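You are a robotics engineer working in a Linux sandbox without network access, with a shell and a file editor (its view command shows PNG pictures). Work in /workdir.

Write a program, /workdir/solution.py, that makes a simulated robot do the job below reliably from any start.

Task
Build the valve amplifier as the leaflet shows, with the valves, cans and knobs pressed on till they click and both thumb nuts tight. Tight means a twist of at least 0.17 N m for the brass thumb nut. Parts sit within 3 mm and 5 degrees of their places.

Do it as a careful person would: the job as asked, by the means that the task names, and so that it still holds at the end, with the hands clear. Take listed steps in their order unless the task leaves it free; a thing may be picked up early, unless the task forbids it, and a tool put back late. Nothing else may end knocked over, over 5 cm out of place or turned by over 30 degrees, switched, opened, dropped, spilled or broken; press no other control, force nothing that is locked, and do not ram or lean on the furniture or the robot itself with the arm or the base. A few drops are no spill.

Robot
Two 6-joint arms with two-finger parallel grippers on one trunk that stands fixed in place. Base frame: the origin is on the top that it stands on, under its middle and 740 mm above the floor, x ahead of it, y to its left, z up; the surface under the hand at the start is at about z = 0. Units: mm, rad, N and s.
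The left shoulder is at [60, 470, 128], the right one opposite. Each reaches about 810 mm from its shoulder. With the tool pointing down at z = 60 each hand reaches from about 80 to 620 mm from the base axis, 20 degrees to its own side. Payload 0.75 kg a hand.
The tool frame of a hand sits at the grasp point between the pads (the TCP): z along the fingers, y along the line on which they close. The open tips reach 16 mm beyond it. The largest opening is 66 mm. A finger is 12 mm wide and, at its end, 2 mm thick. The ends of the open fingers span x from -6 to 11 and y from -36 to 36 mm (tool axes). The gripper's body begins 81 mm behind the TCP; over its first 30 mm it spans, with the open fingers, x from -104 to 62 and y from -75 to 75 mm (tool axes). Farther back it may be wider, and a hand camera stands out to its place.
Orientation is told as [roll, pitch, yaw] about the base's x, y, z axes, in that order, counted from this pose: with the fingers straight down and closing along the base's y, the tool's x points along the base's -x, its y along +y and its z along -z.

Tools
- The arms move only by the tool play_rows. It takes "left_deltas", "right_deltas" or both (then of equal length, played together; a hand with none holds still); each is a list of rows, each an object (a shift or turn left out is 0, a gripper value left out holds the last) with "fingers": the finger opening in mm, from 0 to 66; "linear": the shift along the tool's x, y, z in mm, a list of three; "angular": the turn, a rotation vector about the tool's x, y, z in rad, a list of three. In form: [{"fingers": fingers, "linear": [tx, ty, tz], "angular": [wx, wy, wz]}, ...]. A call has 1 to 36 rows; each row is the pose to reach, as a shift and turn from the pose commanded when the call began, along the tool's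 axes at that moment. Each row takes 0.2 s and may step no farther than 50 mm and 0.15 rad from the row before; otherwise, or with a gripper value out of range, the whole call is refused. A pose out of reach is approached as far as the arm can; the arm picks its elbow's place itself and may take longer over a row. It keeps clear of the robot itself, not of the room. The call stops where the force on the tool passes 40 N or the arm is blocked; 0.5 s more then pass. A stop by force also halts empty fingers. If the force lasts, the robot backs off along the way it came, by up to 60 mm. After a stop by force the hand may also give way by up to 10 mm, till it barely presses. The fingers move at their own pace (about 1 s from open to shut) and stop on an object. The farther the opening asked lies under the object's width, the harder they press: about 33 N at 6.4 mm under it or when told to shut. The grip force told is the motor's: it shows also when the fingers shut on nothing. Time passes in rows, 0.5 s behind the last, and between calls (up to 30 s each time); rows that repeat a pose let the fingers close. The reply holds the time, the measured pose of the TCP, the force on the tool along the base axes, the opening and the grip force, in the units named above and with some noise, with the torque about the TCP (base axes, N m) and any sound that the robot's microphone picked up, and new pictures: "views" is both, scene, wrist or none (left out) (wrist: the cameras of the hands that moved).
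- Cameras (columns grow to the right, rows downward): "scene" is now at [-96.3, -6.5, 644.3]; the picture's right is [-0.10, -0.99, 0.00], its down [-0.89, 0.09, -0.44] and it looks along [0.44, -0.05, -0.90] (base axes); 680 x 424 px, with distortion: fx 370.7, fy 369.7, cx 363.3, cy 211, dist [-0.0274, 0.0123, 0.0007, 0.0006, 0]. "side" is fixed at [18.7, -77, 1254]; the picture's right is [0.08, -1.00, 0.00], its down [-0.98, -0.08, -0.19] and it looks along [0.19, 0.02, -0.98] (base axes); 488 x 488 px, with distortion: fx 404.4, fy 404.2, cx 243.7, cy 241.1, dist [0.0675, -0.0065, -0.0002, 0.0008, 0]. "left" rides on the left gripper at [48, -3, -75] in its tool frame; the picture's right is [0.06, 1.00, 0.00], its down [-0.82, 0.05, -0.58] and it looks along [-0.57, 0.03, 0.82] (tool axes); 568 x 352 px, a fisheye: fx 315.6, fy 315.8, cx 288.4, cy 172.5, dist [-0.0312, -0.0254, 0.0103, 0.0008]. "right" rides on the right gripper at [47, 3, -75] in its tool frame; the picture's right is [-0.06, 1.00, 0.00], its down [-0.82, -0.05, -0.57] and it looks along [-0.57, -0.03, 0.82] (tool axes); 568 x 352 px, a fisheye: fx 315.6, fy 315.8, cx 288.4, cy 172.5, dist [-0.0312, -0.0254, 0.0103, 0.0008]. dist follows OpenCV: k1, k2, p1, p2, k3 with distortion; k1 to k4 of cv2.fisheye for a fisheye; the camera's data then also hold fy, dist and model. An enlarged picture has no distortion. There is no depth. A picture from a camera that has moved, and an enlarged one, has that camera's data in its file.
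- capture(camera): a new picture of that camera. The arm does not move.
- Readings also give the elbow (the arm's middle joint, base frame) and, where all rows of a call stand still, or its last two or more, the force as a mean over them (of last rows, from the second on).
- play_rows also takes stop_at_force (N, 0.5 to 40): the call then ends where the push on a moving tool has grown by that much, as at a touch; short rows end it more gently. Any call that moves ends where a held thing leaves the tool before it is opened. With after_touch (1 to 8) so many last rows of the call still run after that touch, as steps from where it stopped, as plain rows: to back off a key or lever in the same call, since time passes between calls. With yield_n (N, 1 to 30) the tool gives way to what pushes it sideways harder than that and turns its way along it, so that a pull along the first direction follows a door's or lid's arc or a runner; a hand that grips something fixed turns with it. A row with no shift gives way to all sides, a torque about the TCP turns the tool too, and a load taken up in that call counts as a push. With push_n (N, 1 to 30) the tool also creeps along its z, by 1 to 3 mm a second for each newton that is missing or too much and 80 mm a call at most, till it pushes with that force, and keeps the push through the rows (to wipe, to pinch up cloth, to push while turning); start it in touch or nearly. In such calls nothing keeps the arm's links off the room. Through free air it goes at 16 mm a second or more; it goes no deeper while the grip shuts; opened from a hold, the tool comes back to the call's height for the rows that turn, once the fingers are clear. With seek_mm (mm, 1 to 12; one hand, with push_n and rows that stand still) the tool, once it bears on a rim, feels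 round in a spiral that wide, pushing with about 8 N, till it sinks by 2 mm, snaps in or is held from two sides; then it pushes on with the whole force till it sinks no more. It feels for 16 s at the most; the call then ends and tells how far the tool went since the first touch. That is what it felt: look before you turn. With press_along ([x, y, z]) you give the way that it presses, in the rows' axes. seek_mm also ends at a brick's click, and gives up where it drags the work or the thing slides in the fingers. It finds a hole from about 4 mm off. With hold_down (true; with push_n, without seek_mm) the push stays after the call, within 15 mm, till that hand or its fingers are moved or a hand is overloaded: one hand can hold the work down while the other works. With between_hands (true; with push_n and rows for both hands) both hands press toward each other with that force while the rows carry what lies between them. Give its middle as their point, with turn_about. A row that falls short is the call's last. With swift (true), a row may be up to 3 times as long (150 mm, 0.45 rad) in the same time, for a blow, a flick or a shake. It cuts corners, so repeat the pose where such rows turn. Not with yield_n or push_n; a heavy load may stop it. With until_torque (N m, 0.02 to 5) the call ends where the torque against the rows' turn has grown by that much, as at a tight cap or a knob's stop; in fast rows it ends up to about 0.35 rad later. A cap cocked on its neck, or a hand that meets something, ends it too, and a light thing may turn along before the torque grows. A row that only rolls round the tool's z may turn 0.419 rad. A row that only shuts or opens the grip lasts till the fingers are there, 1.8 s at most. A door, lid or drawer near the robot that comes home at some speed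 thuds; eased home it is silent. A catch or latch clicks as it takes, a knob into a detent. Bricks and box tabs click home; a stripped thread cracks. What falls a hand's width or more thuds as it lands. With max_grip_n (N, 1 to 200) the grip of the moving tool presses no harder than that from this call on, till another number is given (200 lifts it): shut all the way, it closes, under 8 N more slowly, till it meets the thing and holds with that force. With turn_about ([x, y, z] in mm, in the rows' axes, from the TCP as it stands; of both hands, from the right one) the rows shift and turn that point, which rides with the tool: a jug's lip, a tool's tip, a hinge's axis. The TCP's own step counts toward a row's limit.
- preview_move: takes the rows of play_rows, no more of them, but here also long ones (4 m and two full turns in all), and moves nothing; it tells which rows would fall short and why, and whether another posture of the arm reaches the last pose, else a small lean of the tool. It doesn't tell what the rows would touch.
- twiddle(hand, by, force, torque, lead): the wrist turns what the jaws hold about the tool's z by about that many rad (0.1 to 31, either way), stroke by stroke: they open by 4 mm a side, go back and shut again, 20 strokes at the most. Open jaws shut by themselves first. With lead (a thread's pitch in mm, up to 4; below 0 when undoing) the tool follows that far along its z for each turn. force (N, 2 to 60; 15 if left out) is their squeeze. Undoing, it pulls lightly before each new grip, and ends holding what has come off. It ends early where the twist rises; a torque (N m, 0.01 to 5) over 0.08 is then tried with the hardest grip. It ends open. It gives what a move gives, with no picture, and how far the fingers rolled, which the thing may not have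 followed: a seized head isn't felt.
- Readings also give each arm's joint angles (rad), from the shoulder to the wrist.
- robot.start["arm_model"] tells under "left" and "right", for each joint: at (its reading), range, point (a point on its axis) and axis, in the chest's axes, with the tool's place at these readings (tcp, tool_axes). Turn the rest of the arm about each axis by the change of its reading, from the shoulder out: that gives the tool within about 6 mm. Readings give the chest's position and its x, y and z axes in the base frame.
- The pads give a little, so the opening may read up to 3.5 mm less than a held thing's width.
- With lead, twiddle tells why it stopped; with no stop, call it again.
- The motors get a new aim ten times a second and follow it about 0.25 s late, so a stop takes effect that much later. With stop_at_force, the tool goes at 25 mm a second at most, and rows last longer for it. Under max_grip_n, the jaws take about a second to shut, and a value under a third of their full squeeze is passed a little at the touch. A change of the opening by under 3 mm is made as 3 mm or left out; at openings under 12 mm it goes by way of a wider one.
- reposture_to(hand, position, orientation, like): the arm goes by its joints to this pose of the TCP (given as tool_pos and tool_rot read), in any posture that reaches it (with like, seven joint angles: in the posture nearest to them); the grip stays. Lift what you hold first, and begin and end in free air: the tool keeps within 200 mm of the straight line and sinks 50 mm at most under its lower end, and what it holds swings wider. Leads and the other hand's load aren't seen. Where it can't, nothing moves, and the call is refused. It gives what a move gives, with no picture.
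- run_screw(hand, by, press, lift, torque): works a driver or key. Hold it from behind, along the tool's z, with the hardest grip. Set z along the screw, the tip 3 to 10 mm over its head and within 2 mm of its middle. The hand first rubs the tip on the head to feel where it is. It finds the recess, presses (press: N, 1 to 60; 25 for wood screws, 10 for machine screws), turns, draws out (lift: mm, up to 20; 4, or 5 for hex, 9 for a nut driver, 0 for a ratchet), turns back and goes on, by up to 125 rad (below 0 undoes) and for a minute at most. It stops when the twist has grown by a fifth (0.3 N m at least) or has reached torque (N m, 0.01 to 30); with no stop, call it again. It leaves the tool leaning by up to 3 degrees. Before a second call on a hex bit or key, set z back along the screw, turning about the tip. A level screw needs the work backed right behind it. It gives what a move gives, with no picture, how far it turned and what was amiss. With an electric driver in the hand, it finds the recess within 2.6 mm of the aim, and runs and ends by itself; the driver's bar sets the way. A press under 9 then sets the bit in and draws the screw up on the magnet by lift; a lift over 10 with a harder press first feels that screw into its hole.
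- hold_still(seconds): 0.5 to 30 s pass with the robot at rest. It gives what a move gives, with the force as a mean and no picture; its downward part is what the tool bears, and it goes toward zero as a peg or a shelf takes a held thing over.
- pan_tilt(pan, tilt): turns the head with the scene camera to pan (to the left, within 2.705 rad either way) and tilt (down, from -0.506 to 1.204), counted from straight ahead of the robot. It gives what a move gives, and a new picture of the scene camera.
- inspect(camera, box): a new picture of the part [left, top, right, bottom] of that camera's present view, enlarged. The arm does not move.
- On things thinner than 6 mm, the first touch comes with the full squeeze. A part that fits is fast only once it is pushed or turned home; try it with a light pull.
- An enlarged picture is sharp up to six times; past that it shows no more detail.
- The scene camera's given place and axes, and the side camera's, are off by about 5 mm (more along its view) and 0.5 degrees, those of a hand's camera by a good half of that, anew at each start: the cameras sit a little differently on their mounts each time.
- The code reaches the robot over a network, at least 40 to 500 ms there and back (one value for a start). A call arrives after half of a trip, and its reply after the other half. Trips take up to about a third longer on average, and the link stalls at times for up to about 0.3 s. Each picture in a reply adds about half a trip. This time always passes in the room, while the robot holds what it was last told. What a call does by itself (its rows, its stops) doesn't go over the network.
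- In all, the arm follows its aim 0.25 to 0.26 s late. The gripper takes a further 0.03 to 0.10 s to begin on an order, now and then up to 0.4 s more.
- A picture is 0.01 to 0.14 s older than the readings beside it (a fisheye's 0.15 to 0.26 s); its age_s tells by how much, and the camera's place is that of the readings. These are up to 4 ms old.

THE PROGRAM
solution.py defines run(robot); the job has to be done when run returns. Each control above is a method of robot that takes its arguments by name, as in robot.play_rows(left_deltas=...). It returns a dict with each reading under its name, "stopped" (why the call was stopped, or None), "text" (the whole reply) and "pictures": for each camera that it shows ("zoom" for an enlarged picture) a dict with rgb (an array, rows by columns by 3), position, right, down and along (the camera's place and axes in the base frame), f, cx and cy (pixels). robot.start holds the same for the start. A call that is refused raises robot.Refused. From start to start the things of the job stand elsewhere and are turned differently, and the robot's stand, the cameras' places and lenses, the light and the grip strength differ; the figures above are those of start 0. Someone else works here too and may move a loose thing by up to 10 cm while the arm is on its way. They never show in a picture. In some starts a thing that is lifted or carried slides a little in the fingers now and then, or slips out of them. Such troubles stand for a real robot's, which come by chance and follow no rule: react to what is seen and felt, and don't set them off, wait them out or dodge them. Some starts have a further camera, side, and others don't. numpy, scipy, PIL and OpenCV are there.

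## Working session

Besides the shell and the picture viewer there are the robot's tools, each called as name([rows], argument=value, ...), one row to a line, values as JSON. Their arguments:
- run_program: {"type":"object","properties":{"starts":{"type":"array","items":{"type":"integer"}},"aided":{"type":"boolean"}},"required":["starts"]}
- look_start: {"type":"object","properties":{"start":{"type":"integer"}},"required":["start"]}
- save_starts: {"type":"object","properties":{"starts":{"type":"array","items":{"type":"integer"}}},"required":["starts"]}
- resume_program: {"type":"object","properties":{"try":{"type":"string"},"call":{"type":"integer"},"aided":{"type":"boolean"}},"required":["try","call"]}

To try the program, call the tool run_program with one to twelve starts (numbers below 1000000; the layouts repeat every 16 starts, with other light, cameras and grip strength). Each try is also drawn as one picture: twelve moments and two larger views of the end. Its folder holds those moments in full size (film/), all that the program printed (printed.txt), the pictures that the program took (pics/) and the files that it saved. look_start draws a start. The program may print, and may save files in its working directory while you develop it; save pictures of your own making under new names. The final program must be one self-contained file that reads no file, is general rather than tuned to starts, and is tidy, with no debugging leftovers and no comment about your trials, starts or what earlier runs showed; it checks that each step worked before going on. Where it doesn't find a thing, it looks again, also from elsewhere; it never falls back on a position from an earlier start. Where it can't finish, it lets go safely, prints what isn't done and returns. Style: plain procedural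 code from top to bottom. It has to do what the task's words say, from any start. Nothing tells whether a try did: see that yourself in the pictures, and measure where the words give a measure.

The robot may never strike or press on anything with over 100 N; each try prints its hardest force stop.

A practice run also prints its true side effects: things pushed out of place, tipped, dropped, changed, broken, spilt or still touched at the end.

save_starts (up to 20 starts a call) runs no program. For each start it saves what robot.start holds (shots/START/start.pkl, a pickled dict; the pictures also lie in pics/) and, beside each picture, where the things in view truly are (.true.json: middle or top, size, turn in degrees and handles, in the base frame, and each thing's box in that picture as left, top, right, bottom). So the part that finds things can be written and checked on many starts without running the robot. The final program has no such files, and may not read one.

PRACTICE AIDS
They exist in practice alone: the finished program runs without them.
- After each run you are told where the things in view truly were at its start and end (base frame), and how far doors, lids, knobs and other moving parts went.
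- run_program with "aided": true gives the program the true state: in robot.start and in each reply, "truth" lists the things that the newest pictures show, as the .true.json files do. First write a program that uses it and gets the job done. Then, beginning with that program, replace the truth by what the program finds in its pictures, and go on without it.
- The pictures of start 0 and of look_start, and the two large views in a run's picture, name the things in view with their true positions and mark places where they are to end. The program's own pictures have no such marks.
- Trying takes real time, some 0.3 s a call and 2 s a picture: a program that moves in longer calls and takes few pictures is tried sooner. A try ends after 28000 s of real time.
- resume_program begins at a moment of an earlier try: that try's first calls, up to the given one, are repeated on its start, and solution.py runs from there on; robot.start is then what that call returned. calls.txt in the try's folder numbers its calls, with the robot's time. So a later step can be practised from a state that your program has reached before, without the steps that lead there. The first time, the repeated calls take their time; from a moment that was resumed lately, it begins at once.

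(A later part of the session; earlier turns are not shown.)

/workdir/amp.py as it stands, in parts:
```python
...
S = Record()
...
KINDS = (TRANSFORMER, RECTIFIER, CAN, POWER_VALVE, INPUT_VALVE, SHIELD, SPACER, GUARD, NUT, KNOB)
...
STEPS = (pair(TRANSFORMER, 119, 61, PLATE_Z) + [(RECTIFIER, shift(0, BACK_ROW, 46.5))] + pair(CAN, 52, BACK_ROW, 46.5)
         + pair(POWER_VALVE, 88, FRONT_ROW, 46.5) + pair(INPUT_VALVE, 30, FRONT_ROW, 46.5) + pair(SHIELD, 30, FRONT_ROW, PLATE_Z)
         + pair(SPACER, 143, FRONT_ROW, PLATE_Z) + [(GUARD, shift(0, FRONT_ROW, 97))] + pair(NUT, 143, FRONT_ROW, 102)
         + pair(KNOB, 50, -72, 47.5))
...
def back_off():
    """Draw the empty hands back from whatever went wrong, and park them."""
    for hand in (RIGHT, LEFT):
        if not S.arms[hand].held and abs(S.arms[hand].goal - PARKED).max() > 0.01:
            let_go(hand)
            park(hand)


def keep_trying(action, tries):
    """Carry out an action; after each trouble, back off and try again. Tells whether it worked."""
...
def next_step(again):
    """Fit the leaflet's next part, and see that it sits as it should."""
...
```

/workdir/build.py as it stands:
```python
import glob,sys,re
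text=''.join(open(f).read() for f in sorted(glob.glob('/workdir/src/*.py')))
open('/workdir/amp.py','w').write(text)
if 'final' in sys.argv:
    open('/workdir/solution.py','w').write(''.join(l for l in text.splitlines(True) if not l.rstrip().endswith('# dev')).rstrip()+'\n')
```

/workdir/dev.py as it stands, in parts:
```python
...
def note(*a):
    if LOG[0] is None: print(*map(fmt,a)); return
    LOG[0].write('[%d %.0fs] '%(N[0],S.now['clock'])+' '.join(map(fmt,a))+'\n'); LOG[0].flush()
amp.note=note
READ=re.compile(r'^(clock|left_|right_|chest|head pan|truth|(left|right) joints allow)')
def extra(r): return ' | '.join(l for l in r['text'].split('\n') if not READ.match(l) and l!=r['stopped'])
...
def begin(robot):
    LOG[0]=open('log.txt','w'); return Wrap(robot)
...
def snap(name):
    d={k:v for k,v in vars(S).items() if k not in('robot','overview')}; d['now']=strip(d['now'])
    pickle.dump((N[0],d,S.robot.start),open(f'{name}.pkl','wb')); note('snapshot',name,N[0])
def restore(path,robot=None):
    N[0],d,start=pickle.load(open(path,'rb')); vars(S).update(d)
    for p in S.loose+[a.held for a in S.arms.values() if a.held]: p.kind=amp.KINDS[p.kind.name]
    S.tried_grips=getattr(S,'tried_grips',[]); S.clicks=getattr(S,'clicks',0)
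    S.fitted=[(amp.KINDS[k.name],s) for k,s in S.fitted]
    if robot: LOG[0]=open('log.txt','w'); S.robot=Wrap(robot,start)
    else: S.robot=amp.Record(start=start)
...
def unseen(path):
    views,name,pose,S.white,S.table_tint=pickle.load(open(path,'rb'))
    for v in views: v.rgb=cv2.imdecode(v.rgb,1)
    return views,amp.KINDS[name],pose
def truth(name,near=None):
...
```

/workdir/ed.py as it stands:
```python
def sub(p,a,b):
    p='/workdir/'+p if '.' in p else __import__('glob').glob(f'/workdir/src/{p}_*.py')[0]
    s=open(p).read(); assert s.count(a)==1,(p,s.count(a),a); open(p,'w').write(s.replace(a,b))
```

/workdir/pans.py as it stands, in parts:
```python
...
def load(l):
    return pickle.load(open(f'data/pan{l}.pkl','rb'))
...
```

```bash
cd /workdir && cat src/70_seat.py src/90_run.py
```

```text
# ---------------------------------------------------------------- fitting the parts

TIGHT = 0.17
WRIST_FRICTION = 0.06  # its share of the twist that is read
STROKE_START, STROKE_END = -2.6, 1.6


def clicks_home(kind):
    return kind.plugs_in or kind is KNOB


def slack(kind):
    """How far above its seat a part may rest before it is made fast."""
    return 8 if kind is NUT else 5 if kind is KNOB else 4 if kind.plugs_in else 3


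def entry_depth(kind, seat):
    """How far above its seat a part first meets what it slides into or over."""
    top = {TRANSFORMER.name: 55, SHIELD.name: 46.5 + INPUT_VALVE.height, SPACER.name: STUD_TOP, NUT.name: STUD_TOP,
           GUARD.name: 46.5 + POWER_VALVE.height, KNOB.name: SHAFT_TOP}
    return top.get(kind.name, SOCKET_Z) - seat[2, 3]


def best_turn(hand, seat):
    """The seat in the base frame, turned about its axis so that the hand has most room there."""
    held = S.arms[hand].held
    places = seat_turns(held.kind, seat)
    tools = places @ inverse(held.pose)
    motors, reach = motors_for(hand, tools), reach_at_seat(hand, tools, held.kind, seat)
    room = room_for_hand(tools, opening(hand) + 12, obstacles())
    middle = middle_of(held.kind, places[0])
    sight = apply(inverse(tools), middle + np.arange(25, 220, 8.0)[:, None] * unit(S.scene_pose[:3, 3] - middle))
    in_view = distance(sight, hand_solids(np.eye(4), opening(hand)), 15.0).min(-1)
    worth = (np.minimum(room, 12) + 0.3 * in_view - 60 * np.maximum(0.4 - reach, 0)
             - np.nan_to_num(abs(motors[:, 5] - S.arms[hand].goal[5])))
    note("turn", room[worth.argmax()], in_view[worth.argmax()], reach[worth.argmax()], motors[worth.argmax()])  # dev
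    if reach[worth.argmax()] < -0.1:
        raise Trouble(f"the {held.kind.name}'s seat is out of reach")
    return places[worth.argmax()]


def hover(hand, kind, seat):
    """Bring the held part just over its seat; gives the pose that it is to have there."""
    held, above = S.arms[hand].held, entry_depth(kind, seat) + 8
    for _ in range(4):
        place, before = best_turn(hand, seat), held.pose
        travel(hand, motors_for(hand, shift(z=above + 12) @ place @ inverse(held.pose)))
        measure_held(hand)
        if moved(kind, before, held.pose) < 4 + 0.02 * kind.half.max():
            settle(hand, shift(z=above) @ place @ inverse(held.pose))
            return place
    raise Trouble(f"the {kind.name} keeps sliding in the fingers")


def push(hand, force, rolls=np.zeros(8), **options):
    """Bear down lightly, rolling the tool to and fro by these angles."""
    down = inverse(tool_now(hand))[:3, :3] @ UNDER
    rows = S.arms[hand].aim @ np.array([from_vector([0, 0, 0, *(angle * down)]) for angle in rolls])
    play(hand, rows, push_n=force, press_along=down.tolist(), **options)


def press_till_click(hand):
    """Press straight down, harder each time. Each joint's aim is moved by its share of the load, so the tool does not stray."""
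    for force in (18, 25, 31):
        if not S.clicks:
            motors, aim = motors_now(hand), solve_joints(hand, S.arms[hand].aim)
            levers = (links(hand, motors + 1e-4 * np.eye(6))[2][:, 2, 3] - read_pose(hand)[2, 3]) / 1e-4
            extra = force - np.clip(S.now[hand + "_contact_force"][2], 0, force)
            play(hand, links(hand, aim - np.outer((0.25, 0.5, 0.75, 1, 1, 1, 1, 0.5, 0, 0), extra * levers / STIFFNESS))[2])
            note("pressed", force, extra, S.clicks, str(S.now["stopped"])[:18])  # dev


def work_in(hand, kind, place):
    """Lower the held part into its seat, feeling for the way where it catches. Tells whether it went in."""
    held = S.arms[hand].held
    slide(hand, shift(z=slack(kind) - 6) @ place @ inverse(held.pose), stop_at_force=10)
    note("lowered", (inverse(place) @ tool_now(hand) @ held.pose)[:3, 3], str(S.now["stopped"])[:18], S.now[hand + "_contact_force"])  # dev
    wiggle = np.sin(around(12) * 2) * (0.08 if kind.is_round else 0.025)
    for way in ({}, {"seek_mm": 3}, {"rolls": np.tile(wiggle, 2)}, {"seek_mm": 5}):
        push(hand, 8, **way)
        check_grip(hand)
        off = (inverse(place) @ tool_now(hand) @ held.pose)[:3, 3]
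        note("pushed", list(way), off, str(S.now["stopped"])[:18], S.now[hand + "_contact_force"], opening(hand), S.clicks)  # dev
        if S.clicks or off[2] < slack(kind) or length(off[:2]) > 7:
            break
    return S.clicks or (-9 < off[2] < slack(kind) and length(off[:2]) < 4.5)


def roll(hand, by, step, **options):
    """Turn the last joint alone."""
    arm = S.arms[hand]
    arm.goal = arm.goal + by * np.eye(6)[5]
    return play(hand, arm.aim @ turn(Z, np.linspace(0, by, int(abs(by) / step) + 2)[1:]), **options)


def twist(hand):
    return -np.dot(S.now[hand + "_wrist_torque"], tool_now(hand)[:3, 2]) - WRIST_FRICTION


def tighten(hand):
    """Turn on in short steps for as long as the nut resists; gives the greatest steady twist that it bore."""
    twists, best = [], 0.0
    while best < 1.5 * TIGHT and (len(twists) < 6 or len(twists) < 26 and np.mean(twists[-6:]) > 0.07):
        roll(hand, 0.05, 0.03)
        twists.append(twist(hand))
        best = np.convolve(twists, np.ones(3) / 3).max()
    note("tighten", best, np.array(twists), opening(hand))  # dev
    return best


def grip_nut(hand, seat):
    """Take the nut on its stud anew, with the wrist wound back for a stroke."""
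    set_fingers(hand, NUT.width + 12)
    reset_aim(hand)
    roll(hand, STROKE_START - S.arms[hand].goal[5], 0.4)
    pose = S.chassis @ seat @ shift(z=NUT.grip + 2) @ DOWN
    settle(hand, pose @ turn(Z, STROKE_START - motors_for(hand, pose)[5]), within=1.5)
    set_fingers(hand, 0)
    if abs(opening(hand) - NUT.width) > 4:
        raise Trouble("the thumb nut is not on its stud")


def screw_down(hand, seat):
    """Run the nut down its thread, stroke by stroke, till it is tight."""
    for stroke in range(20):
        if stroke or S.arms[hand].goal[5] > STROKE_END - 0.3:
            grip_nut(hand, seat)
        ran_free = roll(hand, min(STROKE_END - S.arms[hand].goal[5], 4.5), 0.15, until_torque=0.17)
        note("stroke", stroke, ran_free, motors_now(hand)[5], twist(hand), tool_now(hand)[:3, 3] - (S.chassis @ seat)[:3, 3], opening(hand))  # dev
        if (not ran_free or twist(hand) > 0.12) and tighten(hand) > TIGHT + 0.02:
            S.tight = True
            return
    raise Trouble("the thumb nut does not get tight")


def put_in(hand, kind, seat):
    """Put the held part in its seat, press or screw it home, let go and look at it."""
    place = hover(hand, kind, seat)
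    S.clicks = 0
    if not work_in(hand, kind, place):
        push(hand, 1.5)
        lift(hand, place[2, 3] + entry_depth(kind, seat) + 20 - (tool_now(hand) @ S.arms[hand].held.pose)[2, 3])
        raise Trouble(f"the {kind.name} does not go into its seat")
    if clicks_home(kind):
        press_till_click(hand)
    push(hand, 1.5)
    part = Record(kind=kind, pose=place, score=0.5)
    S.loose.append(part)
    S.arms[hand].held = None
    if kind is NUT:
        screw_down(hand, seat)
    let_go(hand)
    examine(hand, part)


def from_above(hand, kind, seat, height):
    """The best tool pose for working on a part in its seat, at this height over the part's foot."""
    tools = S.chassis @ seat @ grips([height], around(24), (0,) if kind is NUT else (0, 0.13, 0.26, 0.39))
    worth = (np.minimum(room_for_hand(tools, NUT.width, obstacles()), 15) + 60 * np.minimum(reach_for(hand, tools), 0.3)
             - 20 * lean_of(tools))
    return tools[worth.argmax()]


def make_fast(part, seat):
    """Finish a part that stands loose in its seat: screw it down, or press on its top with the fingertips."""
    kind = part.kind
    hand = fitting_hand(kind, seat)
    park(other_than(hand))
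    if kind is NUT:
        tool = from_above(hand, kind, seat, NUT.grip + 2)
        approach(hand, tool @ shift(z=-BACK_OFF), fingers=NUT.width + 12)
        slide(hand, tool)
        grip_nut(hand, seat)
        screw_down(hand, seat)
    else:
        tool = from_above(hand, kind, seat, kind.height) @ shift(z=-TIP)
        approach(hand, shift(z=20) @ tool, fingers=6)
        slide(hand, shift(z=-2) @ tool, stop_at_force=8)
        push(hand, 8)
        press_till_click(hand)
        push(hand, 1.5)
    let_go(hand)
    examine(hand, part)


def in_seat(kind, seat, high):
    """The part that has been seen in this seat, at most so high; else None."""
    for part in known(kind):
        off = inverse(S.chassis @ seat) @ part.pose
        square = kind.is_round or abs(off[1, 0]) < 0.08
        note("seat", kind.name, off[:3, 3], off[:3, 2], off[1, 0]) if length(off[:3, 3]) < 30 else 0  # dev
        if length(off[:2, 3]) < 3 and -3 < off[2, 3] < high and off[2, 2] > np.cos(0.087) and square:
            return part
    return None


# ---------------------------------------------------------------- the job

def wake(robot):
    """Start from the robot's own figures; the calibration improves on them."""
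    vars(S).clear()
    S.robot, S.now, S.arms = robot, robot.start, {}
    S.chassis, S.leaflet, S.loose, S.fitted, S.tried_grips, S.mistaken = None, None, [], [], [], []
    S.attempts = S.clicks = 0
    for hand in (LEFT, RIGHT):
        mount = inverse(read_pose(hand)) @ given_pose(robot.start["pictures"][hand])
        S.arms[hand] = Record(lag=USUAL_LAG, given_mount=mount, mount_readings=[mount], held=None)
        set_errors(hand, 0 * ERROR_SIZES)
        lose_aim(hand)


def back_off():
    """Draw the empty hands back from whatever went wrong, and park them."""
    for hand in (RIGHT, LEFT):
        if not S.arms[hand].held and abs(S.arms[hand].goal - PARKED).max() > 0.01:
            let_go(hand)
            park(hand)


def keep_trying(action, tries):
    """Carry out an action; after each trouble, back off and try again. Tells whether it worked."""
    for attempt in range(tries):
        try:
            if attempt:
                back_off()
            action(again=attempt > 0)
            return True
        except Exception as trouble:
            print(f"Trouble: {trouble}")
            note("TROUBLE", trouble, "" if isinstance(trouble, Trouble) else "CRASH " + traceback.format_exc()[-900:]); snap(f"t{S.attempts}")  # dev
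            S.attempts += 1
            if isinstance(trouble, Hopeless):
                break
    return False


def get_ready(again):
    for hand in (LEFT, RIGHT):
        park(hand)
    calibrate()
    survey()


def is_fast(kind):
    return S.clicks > 0 if clicks_home(kind) else S.tight or kind is not NUT


def next_step(again):
    """Fit the leaflet's next part, and see that it sits as it should."""
    kind, seat = STEPS[len(S.fitted)]
    if not again:
        S.lost_at, S.clicks, S.tight, S.tried_in_seat = (S.chassis @ seat)[:3, 3], 0, False, False
    elif not holder():
        find_again(kind)
    if holder() or S.tried_in_seat or not in_seat(kind, seat, slack(kind)):
        S.tried_in_seat = False
        put_in(fetch(kind, seat), kind, seat)
    part = in_seat(kind, seat, slack(kind))
    if part and not is_fast(kind):
        S.tried_in_seat = kind is not NUT
        make_fast(part, seat)
    part = in_seat(kind, seat, 4 if kind is KNOB else 3)
    if not part or not is_fast(kind):
        raise Trouble(f"the {kind.name} does not sit fast in its place")
    forget(part)
    S.fitted.append((kind, seat))


def clear_hands(again):
    back_off()
    if holder():
        set_down(holder(), None)
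    back_off()


def run(robot):
    wake(robot)
    going = keep_trying(get_ready, 3)
    while going and len(S.fitted) < len(STEPS):
        note("=====", len(S.fitted), STEPS[len(S.fitted)][0].name); snap(f"s{len(S.fitted)}")  # dev
        going = keep_trying(next_step, 10)
    keep_trying(clear_hands, 4)
    if len(S.fitted) < len(STEPS):
        print("Not fitted: " + ", ".join(kind.name for kind, _ in STEPS[len(S.fitted):]) + ".")
```

```bash
cd /workdir && python3 - <<'EOF'
from ed import sub
sub('dev.py', "amp.note=note\n", "amp.note=note; amp.traceback=traceback; amp.print=lambda *a: note('PRINT',*a)\nBY={k.name:k for k in amp.KINDS}\nCHAOS=[]\n")
sub('dev.py', "p.kind=amp.KINDS[p.kind.name]", "p.kind=BY[p.kind.name]")
sub('dev.py', "S.fitted=[(amp.KINDS[k.name],s)", "S.fitted=[(BY[k.name],s)")
sub('dev.py', "return views,amp.KINDS[name],pose", "return views,BY[name],pose")
sub('dev.py', "    S.tried_grips=getattr(S,'tried_grips',[]); S.clicks=getattr(S,'clicks',0)\n", "    for k,v in dict(tried_grips=[],clicks=0,mistaken=[],tight=False,tried_in_seat=False).items(): vars(S).setdefault(k,v)\n")
EOF
cat > mkres.py <<'EOF'
"""mkres.py run snap [last] : writes solution.py resuming there; mkres.py fresh"""
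import sys,pickle,os,shutil,time
sys.path.insert(0,'/workdir'); import amp
head='''import sys; sys.path.insert(0,'/workdir')
import amp
from dev import *; from amp import *
import dev
def run(robot):
    try:
'''+''.join('        '+l+'\n' for l in os.environ.get('PRE','').split(';;') if l)
tail='''    except Exception: note('CRASH',traceback.format_exc()[-1200:])
    note('END',len(S.fitted),'real',time.time()-T0,'cpu',time.process_time())
    print('END',len(S.fitted),'troubles',S.attempts)
'''
if sys.argv[1]=='fresh': body='        amp.run(begin(robot))\n'
else:
    run,sn=sys.argv[1:3]
    body=f'''        restore('/workdir/runs/{run}/{sn}.pkl',robot)
        going=True
        if '{sn}'[0]=='t':
            S.attempts+=1; back_off(); going=keep_trying(lambda again: amp.next_step(True),10)
        while going and len(S.fitted)<{sys.argv[3] if len(sys.argv)>3 else 18}:
            note("=====", len(S.fitted), STEPS[len(S.fitted)][0].name); snap(f"s{{len(S.fitted)}}")
            going=keep_trying(amp.next_step,10)
        keep_trying(clear_hands,4)
'''
    print('call',pickle.load(open(f'/workdir/runs/{run}/{sn}.pkl','rb'))[0])
open('/workdir/solution.py','w').write(head+body+tail)
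EOF
cat > rep.sh <<'EOF'
#!/bin/bash
# rep.sh RUN : troubles of every start
for d in runs/$1_*; do echo "== $d"; grep -h "TROUBLE\|END\|CRASH\|Error\|CHAOS" $d/log.txt | cut -c1-130 | awk '{k=$0; sub(/^\[[^]]*\]/,"",k); if(k!=p) print; p=k}'; grep -h "heard: [^s]\|left the tool\|40 N\|blocked\|out of reach\|REFUSED" $d/acts.txt | grep -v preview_move | sed 's/ p=.*stop=/ /; s/play_rows//; s/_deltas//' | cut -c1-${2:-210}; done
EOF
python3 build.py && python3 mkres.py fresh && cat solution.py && python3 - <<'EOF'
# poor man's undefined-name check
import ast,builtins,symtable
src=open('/workdir/amp.py').read()
top=symtable.symtable(src,'amp','exec'); g={s.get_name() for s in top.get_symbols() if s.is_assigned() or s.is_imported() or s.is_namespace()}|set(dir(builtins))|{'note','seen','snap','traceback'}
used=set()
def walk(t):
    for s in t.get_symbols():
        if s.is_global() and s.is_referenced():
            used.add(s.get_name())
            if s.get_name() not in g: print('undefined',s.get_name(),t.get_name())
    for c in t.get_children(): walk(c)
walk(top)
print('unused',[s.get_name() for s in top.get_symbols() if s.get_name() not in used and not s.is_referenced()])
EOF
```

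```text
import sys; sys.path.insert(0,'/workdir')
import amp
from dev import *; from amp import *
import dev
def run(robot):
    try:
        amp.run(begin(robot))
    except Exception: note('CRASH',traceback.format_exc()[-1200:])
    note('END',len(S.fitted),'real',time.time()-T0,'cpu',time.process_time())
    print('END',len(S.fitted),'troubles',S.attempts)
unused ['run']
```

run_program(starts=[0,1,2,3,5,6,7,4])

```text
start 0: the program ran to its end; ended at 4537 s after 2053 calls; force stops 0; side effects: none; picture: runs/028_start0/film.png
truly, at the start (base frame, mm): amplifier chassis middle [247.0, -153.0, 57.0], turned -178.0 degrees; valve guard middle [478.0, -101.0, 19.0], turned -93.0 degrees; output transformer middle [507.0, -389.0, 25.0], turned 93.0 degrees; valve shield middle [345.0, -376.0, 33.0], turned -163.0 degrees; guard spacer middle [311.0, -477.0, 26.0], turned -139.0 degrees; output transformer middle [615.0, -508.0, 25.0], turned -157.0 degrees; valve shield middle [189.0, -411.0, 33.0], turned 74.0 degrees; guard spacer middle [361.0, -287.0, 26.0], turned -63.0 degrees; rectifier valve middle [208.0, 152.0, 16.0], turned 64.0 degrees; capacitor can middle [451.0, 79.0, 15.0], turned -7.0 degrees; capacitor can middle [468.0, 303.0, 15.0], turned 89.0 degrees; input valve middle [222.0, 6.0, 15.0], turned -71.0 degrees; input valve middle [142.0, 108.0, 15.0], turned 65.0 degrees; power valve middle [351.0, 22.0, 15.0], turned -11.0 degrees; power valve middle [252.0, 139.0, 15.0], turned 163.0 degrees; brass thumb nut middle [230.0, -340.0, 7.0], turned -163.0 degrees
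truly, at the end (base frame, mm): amplifier chassis middle [247.0, -153.0, 57.0], turned -178.0 degrees; valve guard middle [246.0, -145.0, 99.0], turned 2.0 degrees; output transformer middle [368.0, -211.0, 70.0], turned 2.0 degrees; valve shield middle [217.0, -147.0, 78.0], turned -134.0 degrees; guard spacer middle [103.0, -149.0, 71.0], turned -121.0 degrees; output transformer middle [130.0, -219.0, 70.0], turned 2.0 degrees; valve shield middle [276.0, -143.0, 78.0], turned 56.0 degrees; guard spacer middle [389.0, -141.0, 71.0], turned 3.0 degrees; rectifier valve middle [249.0, -215.0, 96.0], turned 72.0 degrees; capacitor can middle [197.0, -217.0, 82.0], turned -97.0 degrees; capacitor can middle [301.0, -213.0, 82.0], turned -33.0 degrees; input valve middle [276.0, -144.0, 81.0], turned -66.0 degrees; input valve middle [216.0, -146.0, 81.0], turned 67.0 degrees; power valve middle [334.0, -142.0, 91.0], turned 79.0 degrees; power valve middle [158.0, -148.0, 91.0], turned 71.0 degrees; brass thumb nut middle [389.0, -140.0, 109.0], turned 105.0 degrees

start 1: the program ran to its end; ended at 4012 s after 1968 calls; force stops 0; side effects: none; picture: runs/028_start1/film.png
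truly, at the start (base frame, mm): amplifier chassis middle [315.0, -150.0, 57.0], turned -90.0 degrees; valve guard middle [479.0, -157.0, 19.0], turned -94.0 degrees; output transformer middle [283.0, -392.0, 25.0], turned 19.0 degrees; valve shield middle [583.0, -433.0, 33.0], turned 173.0 degrees; guard spacer middle [99.0, -230.0, 26.0], turned -61.0 degrees; output transformer middle [470.0, -503.0, 25.0], turned -172.0 degrees; valve shield middle [229.0, -459.0, 33.0], turned -176.0 degrees; guard spacer middle [354.0, -446.0, 26.0], turned 21.0 degrees; rectifier valve middle [80.0, -95.0, 16.0], turned 90.0 degrees; capacitor can middle [179.0, 96.0, 15.0], turned -47.0 degrees; capacitor can middle [488.0, 82.0, 20.0], turned -4.0 degrees; input valve middle [148.0, 227.0, 14.0], turned 138.0 degrees; input valve middle [425.0, 280.0, 15.0], turned -110.0 degrees; power valve middle [169.0, -22.0, 45.0], turned 164.0 degrees; power valve middle [530.0, 159.0, 15.0], turned 89.0 degrees; brass thumb nut middle [447.0, -375.0, 7.0], turned -110.0 degrees
truly, at the end (base frame, mm): amplifier chassis middle [315.0, -150.0, 57.0], turned -90.0 degrees; valve guard middle [479.0, -157.0, 19.0], turned -94.0 degrees; output transformer middle [333.0, -389.0, 25.0], turned 30.0 degrees; valve shield middle [583.0, -433.0, 33.0], turned 173.0 degrees; guard spacer middle [156.0, -125.0, 26.0], turned 157.0 degrees; output transformer middle [376.0, -31.0, 70.0], turned -90.0 degrees; valve shield middle [229.0, -459.0, 33.0], turned -176.0 degrees; guard spacer middle [354.0, -446.0, 26.0], turned 21.0 degrees; rectifier valve middle [80.0, -95.0, 16.0], turned 90.0 degrees; capacitor can middle [179.0, 96.0, 15.0], turned -47.0 degrees; capacitor can middle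 [488.0, 82.0, 20.0], turned -4.0 degrees; input valve middle [148.0, 227.0, 14.0], turned 138.0 degrees; input valve middle [425.0, 280.0, 15.0], turned -110.0 degrees; power valve middle [169.0, -22.0, 45.0], turned 164.0 degrees; power valve middle [530.0, 159.0, 15.0], turned 89.0 degrees; brass thumb nut middle [447.0, -375.0, 7.0], turned -110.0 degrees

start 2: the program ran to its end; ended at 3171 s after 1393 calls; force stops 0; side effects: none; picture: runs/028_start2/film.png
truly, at the start (base frame, mm): amplifier chassis middle [329.0, -108.0, 57.0], turned -92.0 degrees; valve guard middle [478.0, -100.0, 19.0], turned -90.0 degrees; output transformer middle [484.0, -315.0, 25.0], turned 56.0 degrees; valve shield middle [315.0, -485.0, 33.0], turned 23.0 degrees; guard spacer middle [124.0, -214.0, 26.0], turned -19.0 degrees; output transformer middle [544.0, -443.0, 25.0], turned -120.0 degrees; valve shield middle [356.0, -365.0, 33.0], turned 2.0 degrees; guard spacer middle [180.0, -102.0, 26.0], turned -26.0 degrees; rectifier valve middle [328.0, 325.0, 16.0], turned 164.0 degrees; capacitor can middle [105.0, 128.0, 15.0], turned 137.0 degrees; capacitor can middle [506.0, 143.0, 15.0], turned 98.0 degrees; input valve middle [495.0, 234.0, 15.0], turned 172.0 degrees; input valve middle [475.0, 351.0, 15.0], turned 102.0 degrees; power valve middle [497.0, 172.0, 45.0], turned -10.0 degrees; power valve middle [191.0, 280.0, 15.0], turned 92.0 degrees; brass thumb nut middle [51.0, -332.0, 7.0], turned 162.0 degrees
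truly, at the end (base frame, mm): amplifier chassis middle [329.0, -108.0, 57.0], turned -92.0 degrees; valve guard middle [321.0, -107.0, 99.0], turned 88.0 degrees; output transformer middle [394.0, 10.0, 70.0], turned 88.0 degrees; valve shield middle [319.0, -138.0, 78.0], turned 54.0 degrees; guard spacer middle [317.0, -250.0, 71.0], turned -2.0 degrees; output transformer middle [387.0, -229.0, 70.0], turned -92.0 degrees; valve shield middle [321.0, -77.0, 78.0], turned 72.0 degrees; guard spacer middle [325.0, 36.0, 71.0], turned -80.0 degrees; rectifier valve middle [391.0, -109.0, 96.0], turned 80.0 degrees; capacitor can middle [392.0, -57.0, 82.0], turned 16.0 degrees; capacitor can middle [389.0, -161.0, 82.0], turned -33.0 degrees; input valve middle [320.0, -137.0, 81.0], turned -27.0 degrees; input valve middle [322.0, -77.0, 81.0], turned -83.0 degrees; power valve middle [318.0, -195.0, 91.0], turned 157.0 degrees; power valve middle [323.0, -19.0, 91.0], turned 99.0 degrees; brass thumb nut middle [325.0, 36.0, 109.0], turned 78.0 degrees

start 3: the program ran to its end; ended at 3200 s after 1512 calls; force stops 0; side effects: none; picture: runs/028_start3/film.png
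truly, at the start (base frame, mm): amplifier chassis middle [315.0, -100.0, 57.0], turned -90.0 degrees; valve guard middle [478.0, -100.0, 19.0], turned -90.0 degrees; output transformer middle [439.0, -367.0, 25.0], turned 9.0 degrees; valve shield middle [594.0, -382.0, 33.0], turned -97.0 degrees; guard spacer middle [251.0, -417.0, 26.0], turned -55.0 degrees; output transformer middle [109.0, -330.0, 25.0], turned 85.0 degrees; valve shield middle [335.0, -346.0, 33.0], turned 105.0 degrees; guard spacer middle [321.0, -458.0, 26.0], turned 160.0 degrees; rectifier valve middle [491.0, 108.0, 16.0], turned 50.0 degrees; capacitor can middle [162.0, 102.0, 15.0], turned -87.0 degrees; capacitor can middle [541.0, 198.0, 36.0], turned -33.0 degrees; input valve middle [96.0, -55.0, 15.0], turned -46.0 degrees; input valve middle [491.0, 170.0, 14.0], turned -45.0 degrees; power valve middle [482.0, 328.0, 15.0], turned 28.0 degrees; power valve middle [371.0, 324.0, 15.0], turned 143.0 degrees; brass thumb nut middle [507.0, -436.0, 7.0], turned -143.0 degrees
truly, at the end (base frame, mm): amplifier chassis middle [315.0, -100.0, 57.0], turned -90.0 degrees; valve guard middle [307.0, -99.0, 99.0], turned -90.0 degrees; output transformer middle [377.0, -219.0, 70.0], turned -90.0 degrees; valve shield middle [306.0, -130.0, 78.0], turned -78.0 degrees; guard spacer middle [307.0, -243.0, 71.0], turned -17.0 degrees; output transformer middle [376.0, 19.0, 70.0], turned -90.0 degrees; valve shield middle [306.0, -71.0, 78.0], turned 82.0 degrees; guard spacer middle [307.0, 43.0, 71.0], turned 23.0 degrees; rectifier valve middle [377.0, -100.0, 96.0], turned 28.0 degrees; capacitor can middle [377.0, -48.0, 82.0], turned 9.0 degrees; capacitor can middle [377.0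, -152.0, 82.0], turned 94.0 degrees; input valve middle [307.0, -130.0, 81.0], turned 18.0 degrees; input valve middle [307.0, -70.0, 81.0], turned -42.0 degrees; power valve middle [307.0, -188.0, 91.0], turned 175.0 degrees; power valve middle [307.0, -12.0, 91.0], turned 24.0 degrees; brass thumb nut middle [307.0, -243.0, 109.0], turned 19.0 degrees

start 5: the program ran to its end; ended at 4269 s after 1917 calls; force stops 1, the hardest at 45 N; side effects: none; picture: runs/028_start5/film.png
truly, at the start (base frame, mm): amplifier chassis middle [210.0, -101.0, 57.0], turned -91.0 degrees; valve guard middle [457.0, -76.0, 19.0], turned -95.0 degrees; output transformer middle [626.0, -389.0, 25.0], turned -75.0 degrees; valve shield middle [325.0, -391.0, 33.0], turned 114.0 degrees; guard spacer middle [268.0, -506.0, 26.0], turned 168.0 degrees; output transformer middle [516.0, -438.0, 25.0], turned 0.0 degrees; valve shield middle [394.0, -426.0, 33.0], turned -89.0 degrees; guard spacer middle [140.0, -325.0, 26.0], turned 101.0 degrees; rectifier valve middle [483.0, 144.0, 50.0], turned 104.0 degrees; capacitor can middle [426.0, 325.0, 15.0], turned 180.0 degrees; capacitor can middle [117.0, 171.0, 15.0], turned -88.0 degrees; input valve middle [248.0, 327.0, 15.0], turned 72.0 degrees; input valve middle [365.0, 344.0, 15.0], turned 131.0 degrees; power valve middle [554.0, 221.0, 15.0], turned 46.0 degrees; power valve middle [217.0, 129.0, 15.0], turned -47.0 degrees; brass thumb nut middle [346.0, -181.0, 7.0], turned 111.0 degrees
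truly, at the end (base frame, mm): amplifier chassis middle [210.0, -101.0, 57.0], turned -91.0 degrees; valve guard middle [203.0, -101.0, 99.0], turned -91.0 degrees; output transformer middle [274.0, 18.0, 70.0], turned 89.0 degrees; valve shield middle [202.0, -70.0, 78.0], turned 155.0 degrees; guard spacer middle [200.0, -244.0, 71.0], turned 178.0 degrees; output transformer middle [270.0, -221.0, 70.0], turned -90.0 degrees; valve shield middle [201.0, -131.0, 78.0], turned -60.0 degrees; guard spacer middle [204.0, 42.0, 71.0], turned 44.0 degrees; rectifier valve middle [272.0, -101.0, 96.0], turned 144.0 degrees; capacitor can middle [272.0, -153.0, 82.0], turned -138.0 degrees; capacitor can middle [273.0, -49.0, 82.0], turned 0.0 degrees; input valve middle [202.0, -131.0, 81.0], turned -4.0 degrees; input valve middle [202.0, -71.0, 81.0], turned -171.0 degrees; power valve middle [203.0, -13.0, 91.0], turned -156.0 degrees; power valve middle [201.0, -189.0, 91.0], turned -21.0 degrees; brass thumb nut middle [203.0, 42.0, 109.0], turned 101.0 degrees

start 6: the program ran to its end; ended at 4554 s after 2368 calls; force stops 0; side effects: none; picture: runs/028_start6/film.png
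truly, at the start (base frame, mm): amplifier chassis middle [315.0, -100.0, 57.0], turned -90.0 degrees; valve guard middle [475.0, -70.0, 19.0], turned -89.0 degrees; output transformer middle [469.0, -341.0, 25.0], turned 42.0 degrees; valve shield middle [326.0, -352.0, 33.0], turned 139.0 degrees; guard spacer middle [455.0, -423.0, 26.0], turned 20.0 degrees; output transformer middle [492.0, -492.0, 25.0], turned -44.0 degrees; valve shield middle [299.0, -424.0, 33.0], turned 164.0 degrees; guard spacer middle [397.0, -431.0, 26.0], turned -90.0 degrees; rectifier valve middle [376.0, 327.0, 16.0], turned 11.0 degrees; capacitor can middle [372.0, 128.0, 43.0], turned 178.0 degrees; capacitor can middle [213.0, 263.0, 15.0], turned 98.0 degrees; input valve middle [508.0, 296.0, 15.0], turned -164.0 degrees; input valve middle [113.0, 93.0, 15.0], turned -117.0 degrees; power valve middle [194.0, 146.0, 15.0], turned 102.0 degrees; power valve middle [565.0, 150.0, 15.0], turned -44.0 degrees; brass thumb nut middle [618.0, -407.0, 7.0], turned 3.0 degrees
truly, at the end (base frame, mm): amplifier chassis middle [315.0, -100.0, 57.0], turned -90.0 degrees; valve guard middle [307.0, -99.0, 99.0], turned -90.0 degrees; output transformer middle [377.0, 21.0, 70.0], turned -90.0 degrees; valve shield middle [306.0, -70.0, 78.0], turned 102.0 degrees; guard spacer middle [307.0, 44.0, 71.0], turned 21.0 degrees; output transformer middle [378.0, -219.0, 70.0], turned -90.0 degrees; valve shield middle [306.0, -130.0, 78.0], turned -163.0 degrees; guard spacer middle [307.0, -242.0, 71.0], turned -87.0 degrees; rectifier valve middle [377.0, -100.0, 96.0], turned 105.0 degrees; capacitor can middle [377.0, -152.0, 82.0], turned -168.0 degrees; capacitor can middle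 [377.0, -48.0, 82.0], turned 12.0 degrees; input valve middle [307.0, -70.0, 81.0], turned -42.0 degrees; input valve middle [307.0, -130.0, 81.0], turned 133.0 degrees; power valve middle [307.0, -12.0, 91.0], turned -159.0 degrees; power valve middle [307.0, -188.0, 91.0], turned -2.0 degrees; brass thumb nut middle [307.0, 43.0, 109.0], turned -137.0 degrees

start 7: the program ran to its end; ended at 4749 s after 1479 calls; force stops 0; side effects: none; picture: runs/028_start7/film.png
truly, at the start (base frame, mm): amplifier chassis middle [315.0, -100.0, 57.0], turned -90.0 degrees; valve guard middle [464.0, -96.0, 19.0], turned -91.0 degrees; output transformer middle [433.0, -419.0, 25.0], turned 59.0 degrees; valve shield middle [578.0, -461.0, 33.0], turned 70.0 degrees; guard spacer middle [508.0, -324.0, 26.0], turned -113.0 degrees; output transformer middle [598.0, -372.0, 25.0], turned -175.0 degrees; valve shield middle [319.0, -434.0, 33.0], turned -153.0 degrees; guard spacer middle [146.0, -140.0, 26.0], turned 131.0 degrees; rectifier valve middle [407.0, 312.0, 16.0], turned -26.0 degrees; capacitor can middle [231.0, 194.0, 20.0], turned 175.0 degrees; capacitor can middle [508.0, 206.0, 15.0], turned -48.0 degrees; input valve middle [623.0, 185.0, 15.0], turned 99.0 degrees; input valve middle [299.0, 345.0, 15.0], turned 79.0 degrees; power valve middle [219.0, 112.0, 19.0], turned -178.0 degrees; power valve middle [126.0, 5.0, 15.0], turned 108.0 degrees; brass thumb nut middle [360.0, -348.0, 7.0], turned -10.0 degrees
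truly, at the end (base frame, mm): amplifier chassis middle [315.0, -100.0, 57.0], turned -90.0 degrees; valve guard middle [319.0, -100.0, 120.0], turned 91.0 degrees; output transformer middle [376.0, -219.0, 70.0], turned -90.0 degrees; valve shield middle [306.0, -130.0, 78.0], turned 90.0 degrees; guard spacer middle [307.0, -243.0, 71.0], turned -177.0 degrees; output transformer middle [377.0, 20.0, 70.0], turned 90.0 degrees; valve shield middle [305.0, -70.0, 79.0], turned -76.0 degrees; guard spacer middle [308.0, 43.0, 71.0], turned -27.0 degrees; rectifier valve middle [377.0, -100.0, 96.0], turned 131.0 degrees; capacitor can middle [377.0, -48.0, 82.0], turned -26.0 degrees; capacitor can middle [377.0, -152.0, 82.0], turned 34.0 degrees; input valve middle [307.0, -130.0, 81.0], turned 1.0 degrees; input valve middle [307.0, -70.0, 81.0], turned 128.0 degrees; power valve middle [307.0, -188.0, 91.0], turned 47.0 degrees; power valve middle [307.0, -12.0, 91.0], turned 117.0 degrees; brass thumb nut middle [360.0, -348.0, 7.0], turned -10.0 degrees

start 4: the program ran to its end; ended at 840 s after 444 calls; force stops 1, the hardest at 41 N; side effects: none; picture: runs/028_start4/film.png
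truly, at the start (base frame, mm): amplifier chassis middle [197.0, -178.0, 57.0], turned -180.0 degrees; valve guard middle [456.0, -125.0, 19.0], turned -89.0 degrees; output transformer middle [472.0, -394.0, 25.0], turned 161.0 degrees; valve shield middle [400.0, -489.0, 33.0], turned -13.0 degrees; guard spacer middle [296.0, -444.0, 26.0], turned -164.0 degrees; output transformer middle [204.0, -474.0, 25.0], turned 4.0 degrees; valve shield middle [195.0, -383.0, 33.0], turned -14.0 degrees; guard spacer middle [450.0, -318.0, 26.0], turned -84.0 degrees; rectifier valve middle [201.0, 12.0, 16.0], turned -161.0 degrees; capacitor can middle [302.0, 312.0, 15.0], turned 139.0 degrees; capacitor can middle [571.0, 185.0, 15.0], turned -148.0 degrees; input valve middle [222.0, 182.0, 14.0], turned 96.0 degrees; input valve middle [155.0, 232.0, 15.0], turned -119.0 degrees; power valve middle [112.0, -5.0, 15.0], turned -87.0 degrees; power valve middle [358.0, 37.0, 15.0], turned -47.0 degrees; brass thumb nut middle [552.0, -432.0, 7.0], turned -139.0 degrees
truly, at the end (base frame, mm): amplifier chassis middle [197.0, -178.0, 57.0], turned -180.0 degrees; valve guard middle [456.0, -125.0, 19.0], turned -89.0 degrees; output transformer middle [318.0, -239.0, 70.0], turned -180.0 degrees; valve shield middle [400.0, -488.0, 33.0], turned -13.0 degrees; guard spacer middle [296.0, -444.0, 26.0], turned -164.0 degrees; output transformer middle [77.0, -240.0, 70.0], turned -180.0 degrees; valve shield middle [195.0, -383.0, 33.0], turned -14.0 degrees; guard spacer middle [450.0, -318.0, 26.0], turned -84.0 degrees; rectifier valve middle [198.0, -240.0, 96.0], turned 35.0 degrees; capacitor can middle [302.0, 312.0, 15.0], turned 139.0 degrees; capacitor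 can middle [250.0, -240.0, 82.0], turned 95.0 degrees; input valve middle [222.0, 182.0, 14.0], turned 96.0 degrees; input valve middle [155.0, 232.0, 15.0], turned -119.0 degrees; power valve middle [112.0, -5.0, 15.0], turned -87.0 degrees; power valve middle [358.0, 37.0, 15.0], turned -47.0 degrees; brass thumb nut middle [552.0, -432.0, 7.0], turned -139.0 degrees
```

```bash
cd /workdir && ./rep.sh 028
```

```text
== runs/028_start0
[100 203s] TROUBLE the output transformer does not sit fast in its place 
[616 1312s] TROUBLE the power valve has slid in the left hand 
[821 1753s] TROUBLE the power valve does not sit fast in its place 
[1152 2529s] TROUBLE the input valve has slid in the left hand 
[1532 3342s] TROUBLE the input valve does not sit fast in its place 
[2053 4537s] END 18 real 3915.91 cpu 939.44
[2053 4537s] PRINT END 18 troubles 16
1534  {'right': 5} t=3347.0 None right hand out of reach, approached as far as the arm can: row 4 (row 4: joint 5 at its end (1 is at the shoulder); short by 9.0 mm and 0.0 rad)
== runs/028_start1
[101 202s] TROUBLE the output transformer does not sit fast in its place 
[256 558s] TROUBLE the output transformer slipped out of the right hand 
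[628 1252s] TROUBLE no good grip on the output transformer was had 
[874 1727s] TROUBLE the output transformer has been moved 
[1057 2074s] TROUBLE the output transformer does not sit fast in its place 
[1276 2562s] TROUBLE no good grip on the output transformer was had 
[1534 3094s] TROUBLE the output transformer slipped out of the right hand 
[1748 3539s] TROUBLE no good grip on the output transformer was had 
[1968 4012s] END 1 real 3705.20 cpu 1051.53
[1968 4012s] PRINT END 1 troubles 12
256  {'right': 28} t=558.3 stopped in row 26 (right hand): the held thing left the tool; the commanded heard: thud
412  {'right': 26} t=850.4 stopped in row 8 (right hand): the held thing left the tool; the commanded  heard: thud
1534  {'right': 36} t=3094.5 stopped in row 7 (right hand): the held thing left the tool; the commanded  heard: thud
== runs/028_start2
[167 371s] TROUBLE the output transformer does not sit fast in its place 
[627 1449s] TROUBLE the input valve has slid in the left hand 
[1393 3171s] END 18 real 2597.74 cpu 437.22
[1393 3171s] PRINT END 18 troubles 5
== runs/028_start3
[217 419s] TROUBLE the output transformer slipped out of the right hand 
[335 695s] TROUBLE the rectifier valve does not go into its seat 
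[630 1298s] TROUBLE the power valve slipped out of the right hand 
[729 1542s] TROUBLE the power valve has slid in the left hand 
[1512 3200s] END 18 real 2716.97 cpu 494.51
[1512 3200s] PRINT END 18 troubles 6
217  {'right': 13} t=418.8 stopped in row 4 (right hand): the held thing left the tool; the commanded  
630  {'right': 20} t=1297.8 stopped in row 20 (right hand): the held thing left the tool; the commanded heard: thud
== runs/028_start4
[76 145s] TROUBLE the hand met something on its way 
[210 419s] TROUBLE the rectifier valve has slid in the left hand 
[295 597s] TROUBLE the fingers met something before they were round the capacitor can 
[407 818s] TROUBLE the robot refused a call: it found no way there; nothing moved 
[431 840s] END 4 real 886.46 cpu 195.54
[431 840s] PRINT END 4 troubles 17
404  {'left': 18} t=815.1 None left hand out of reach, approached as far as the arm can: row 5 (row 5: the arm would meet the robot's body; short by 0.0 mm and 0.105 rad) | stops so far: 1, the hardest at 41 N
405  {'left': 18, 'stop_at_force': 12} t=815.9 None left hand out of reach, approached as far as the arm can: row 1 (row 1: the arm would meet the robot's body; short by 3.0 mm and 0.105 rad) | stops so far: 1,
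407  {'left': 5} t=817.8 None left hand out of reach, approached as far as the arm can: row 1 (row 1: the arm would meet the robot's body; short by 14.0 mm and 0.017 rad) | stops so far: 1, the hardest at 41 N
REFUSED reposture_to it found no way there; nothing moved
409  {'left': 5} t=819.8 None left hand out of reach, approached as far as the arm can: row 1 (row 1: the arm would meet the robot's body; short by 16.0 mm and 0.017 rad) | stops so far: 1, the hardest at 41 N
REFUSED reposture_to it found no way there; nothing moved
411  {'left': 5} t=822.1 None left hand out of reach, approached as far as the arm can: row 1 (row 1: the arm would meet the robot's body; short by 17.0 mm and 0.017 rad) | stops so far: 1, the hardest at 41 N
REFUSED reposture_to it found no way there; nothing moved
413  {'left': 5} t=824.0 None left hand out of reach, approached as far as the arm can: row 1 (row 1: the arm would meet the robot's body; short by 16.0 mm and 0.017 rad) | stops so far: 1, the hardest at 41 N
REFUSED reposture_to it found no way there; nothing moved
415  {'left': 5} t=825.7 None left hand out of reach, approached as far as the arm can: row 1 (row 1: the arm would meet the robot's body; short by 15.0 mm and 0.017 rad) | stops so far: 1, the hardest at 41 N
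REFUSED reposture_to it found no way there; nothing moved
417  {'left': 5} t=827.6 None left hand out of reach, approached as far as the arm can: row 1 (row 1: the arm would meet the robot's body; short by 17.0 mm and 0.017 rad) | stops so far: 1, the hardest at 41 N
REFUSED reposture_to it found no way there; nothing moved
419  {'left': 5} t=829.4 None left hand out of reach, approached as far as the arm can: row 1 (row 1: the arm would meet the robot's body; short by 16.0 mm and 0.017 rad) | stops so far: 1, the hardest at 41 N
REFUSED reposture_to it found no way there; nothing moved
421  {'left': 5} t=831.2 None left hand out of reach, approached as far as the arm can: row 1 (row 1: the arm would meet the robot's body; short by 15.0 mm and 0.017 rad) | stops so far: 1, the hardest at 41 N
REFUSED reposture_to it found no way there; nothing moved
423  {'left': 5} t=833.0 None left hand out of reach, approached as far as the arm can: row 1 (row 1: the arm would meet the robot's body; short by 16.0 mm and 0.017 rad) | stops so far: 1, the hardest at 41 N
REFUSED reposture_to it found no way there; nothing moved
425  {'left': 5} t=834.8 None left hand out of reach, approached as far as the arm can: row 1 (row 1: the arm would meet the robot's body; short by 16.0 mm and 0.017 rad) | stops so far: 1, the hardest at 41 N
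REFUSED reposture_to it found no way there; nothing moved
427  {'left': 5} t=836.5 None left hand out of reach, approached as far as the arm can: row 1 (row 1: the arm would meet the robot's body; short by 16.0 mm and 0.017 rad) | stops so far: 1, the hardest at 41 N
REFUSED reposture_to it found no way there; nothing moved
429  {'left': 5} t=838.3 None left hand out of reach, approached as far as the arm can: row 1 (row 1: the arm would meet the robot's body; short by 17.0 mm and 0.017 rad) | stops so far: 1, the hardest at 41 N
REFUSED reposture_to it found no way there; nothing moved
431  {'left': 5} t=840.1 None left hand out of reach, approached as far as the arm can: row 1 (row 1: the arm would meet the robot's body; short by 15.0 mm and 0.017 rad) | stops so far: 1, the hardest at 41 N
REFUSED reposture_to it found no way there; nothing moved
== runs/028_start5
[116 244s] TROUBLE the hand was stopped on its way 
[177 357s] TROUBLE the output transformer does not sit fast in its place 
[234 542s] TROUBLE the output transformer does not go into its seat 
[245 556s] TROUBLE the hand met something on its way 
[637 1359s] TROUBLE the power valve has slid in the left hand 
[702 1499s] TROUBLE the power valve does not sit fast in its place 
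[759 1657s] TROUBLE the power valve does not go into its seat 
[820 1784s] TROUBLE the power valve has slid in the left hand 
[1006 2188s] TROUBLE the power valve does not sit fast in its place 
[1093 2385s] TROUBLE the input valve has slid in the left hand 
[1852 4151s] TROUBLE the fingers met something before they were round the knob 
[1917 4268s] END 18 real 3536.01 cpu 683.49
[1917 4268s] PRINT END 18 troubles 22
116  {'right': 32} t=244.2 stopped in row 4 (right hand): the arm was blocked; the commanded pose is n stops so far: 1
118  {'right': 32} t=248.4 stopped in row 6 (right hand): the arm was blocked; the commanded pose is n stops so far: 2
124  {'right': 23} t=256.3 stopped in row 5 (right hand): the arm was blocked; the commanded pose is n stops so far: 3
1852  {'right': 5, 'stop_at_force': 12} t=4151.2 None right hand out of reach, approached as far as the arm can: row 4 (row 4: the arm would meet the robot's body; short by 11.0 mm and 0.0 rad) | stops so far: 
== runs/028_start6
[175 311s] TROUBLE the rectifier valve has slid in the left hand 
[437 828s] TROUBLE the capacitor can has been moved 
[645 1216s] TROUBLE the left hand does not hold the power valve as it should 
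[646 1218s] TROUBLE the power valve slipped out of the left hand 
[723 1374s] TROUBLE the power valve slipped out of the right hand 
[860 1648s] TROUBLE the power valve has slid in the left hand 
[927 1779s] TROUBLE the power valve does not sit fast in its place 
[1019 1952s] TROUBLE the input valve has slid in the left hand 
[1073 2049s] TROUBLE the input valve slipped out of the left hand 
[1171 2235s] TROUBLE the input valve has slid in the left hand 
[1438 2754s] TROUBLE the valve shield slipped out of the right hand 
[2018 3898s] TROUBLE the thumb nut slipped out of the right hand 
[2368 4554s] END 18 real 4075.10 cpu 989.04
[2368 4554s] PRINT END 18 troubles 25
646  {'left': 23} t=1217.7 stopped in row 1 (left hand): the held thing left the tool; the commanded p 
723  {'right': 6} t=1373.7 stopped in row 6 (right hand): the held thing left the tool; the commanded  
1073  {'left': 5} t=2049.1 stopped in row 5 (left hand): the held thing left the tool; the commanded p 
1118  {'left': 36} t=2136.9 stopped in row 6 (left hand): the held thing left the tool; the commanded p 
1438  {'right': 5} t=2754.1 stopped in row 5 (right hand): the held thing left the tool; the commanded  
1482  {'right': 5} t=2833.9 stopped in row 5 (right hand): the held thing left the tool; the commanded  
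1695  {'right': 2} t=3255.5 stopped in row 2 (right hand): the held thing left the tool; the commanded  
2018  {'right': 5} t=3898.2 stopped in row 5 (right hand): the held thing left the tool; the commanded  
== runs/028_start7
[203 424s] TROUBLE the rectifier valve has slid in the left hand 
[549 1206s] TROUBLE the fingers met something before they were round the power valve 
[675 1480s] TROUBLE the input valve slipped out of the right hand 
[823 1834s] TROUBLE the input valve has slid in the left hand 
[1060 2344s] TROUBLE the right hand does not hold the valve guard as it should 
[1062 2348s] TROUBLE the valve guard slipped out of the right hand 
[1476 4737s] TROUBLE the valve guard was not found anywhere 
[1479 4749s] END 13 real 6516.78 cpu 3679.18
[1479 4749s] PRINT END 13 troubles 9
675  {'right': 18} t=1479.7 stopped in row 18 (right hand): the held thing left the tool; the commanded 
1062  {'right': 5} t=2347.9 stopped in row 5 (right hand): the held thing left the tool; the commanded  
```

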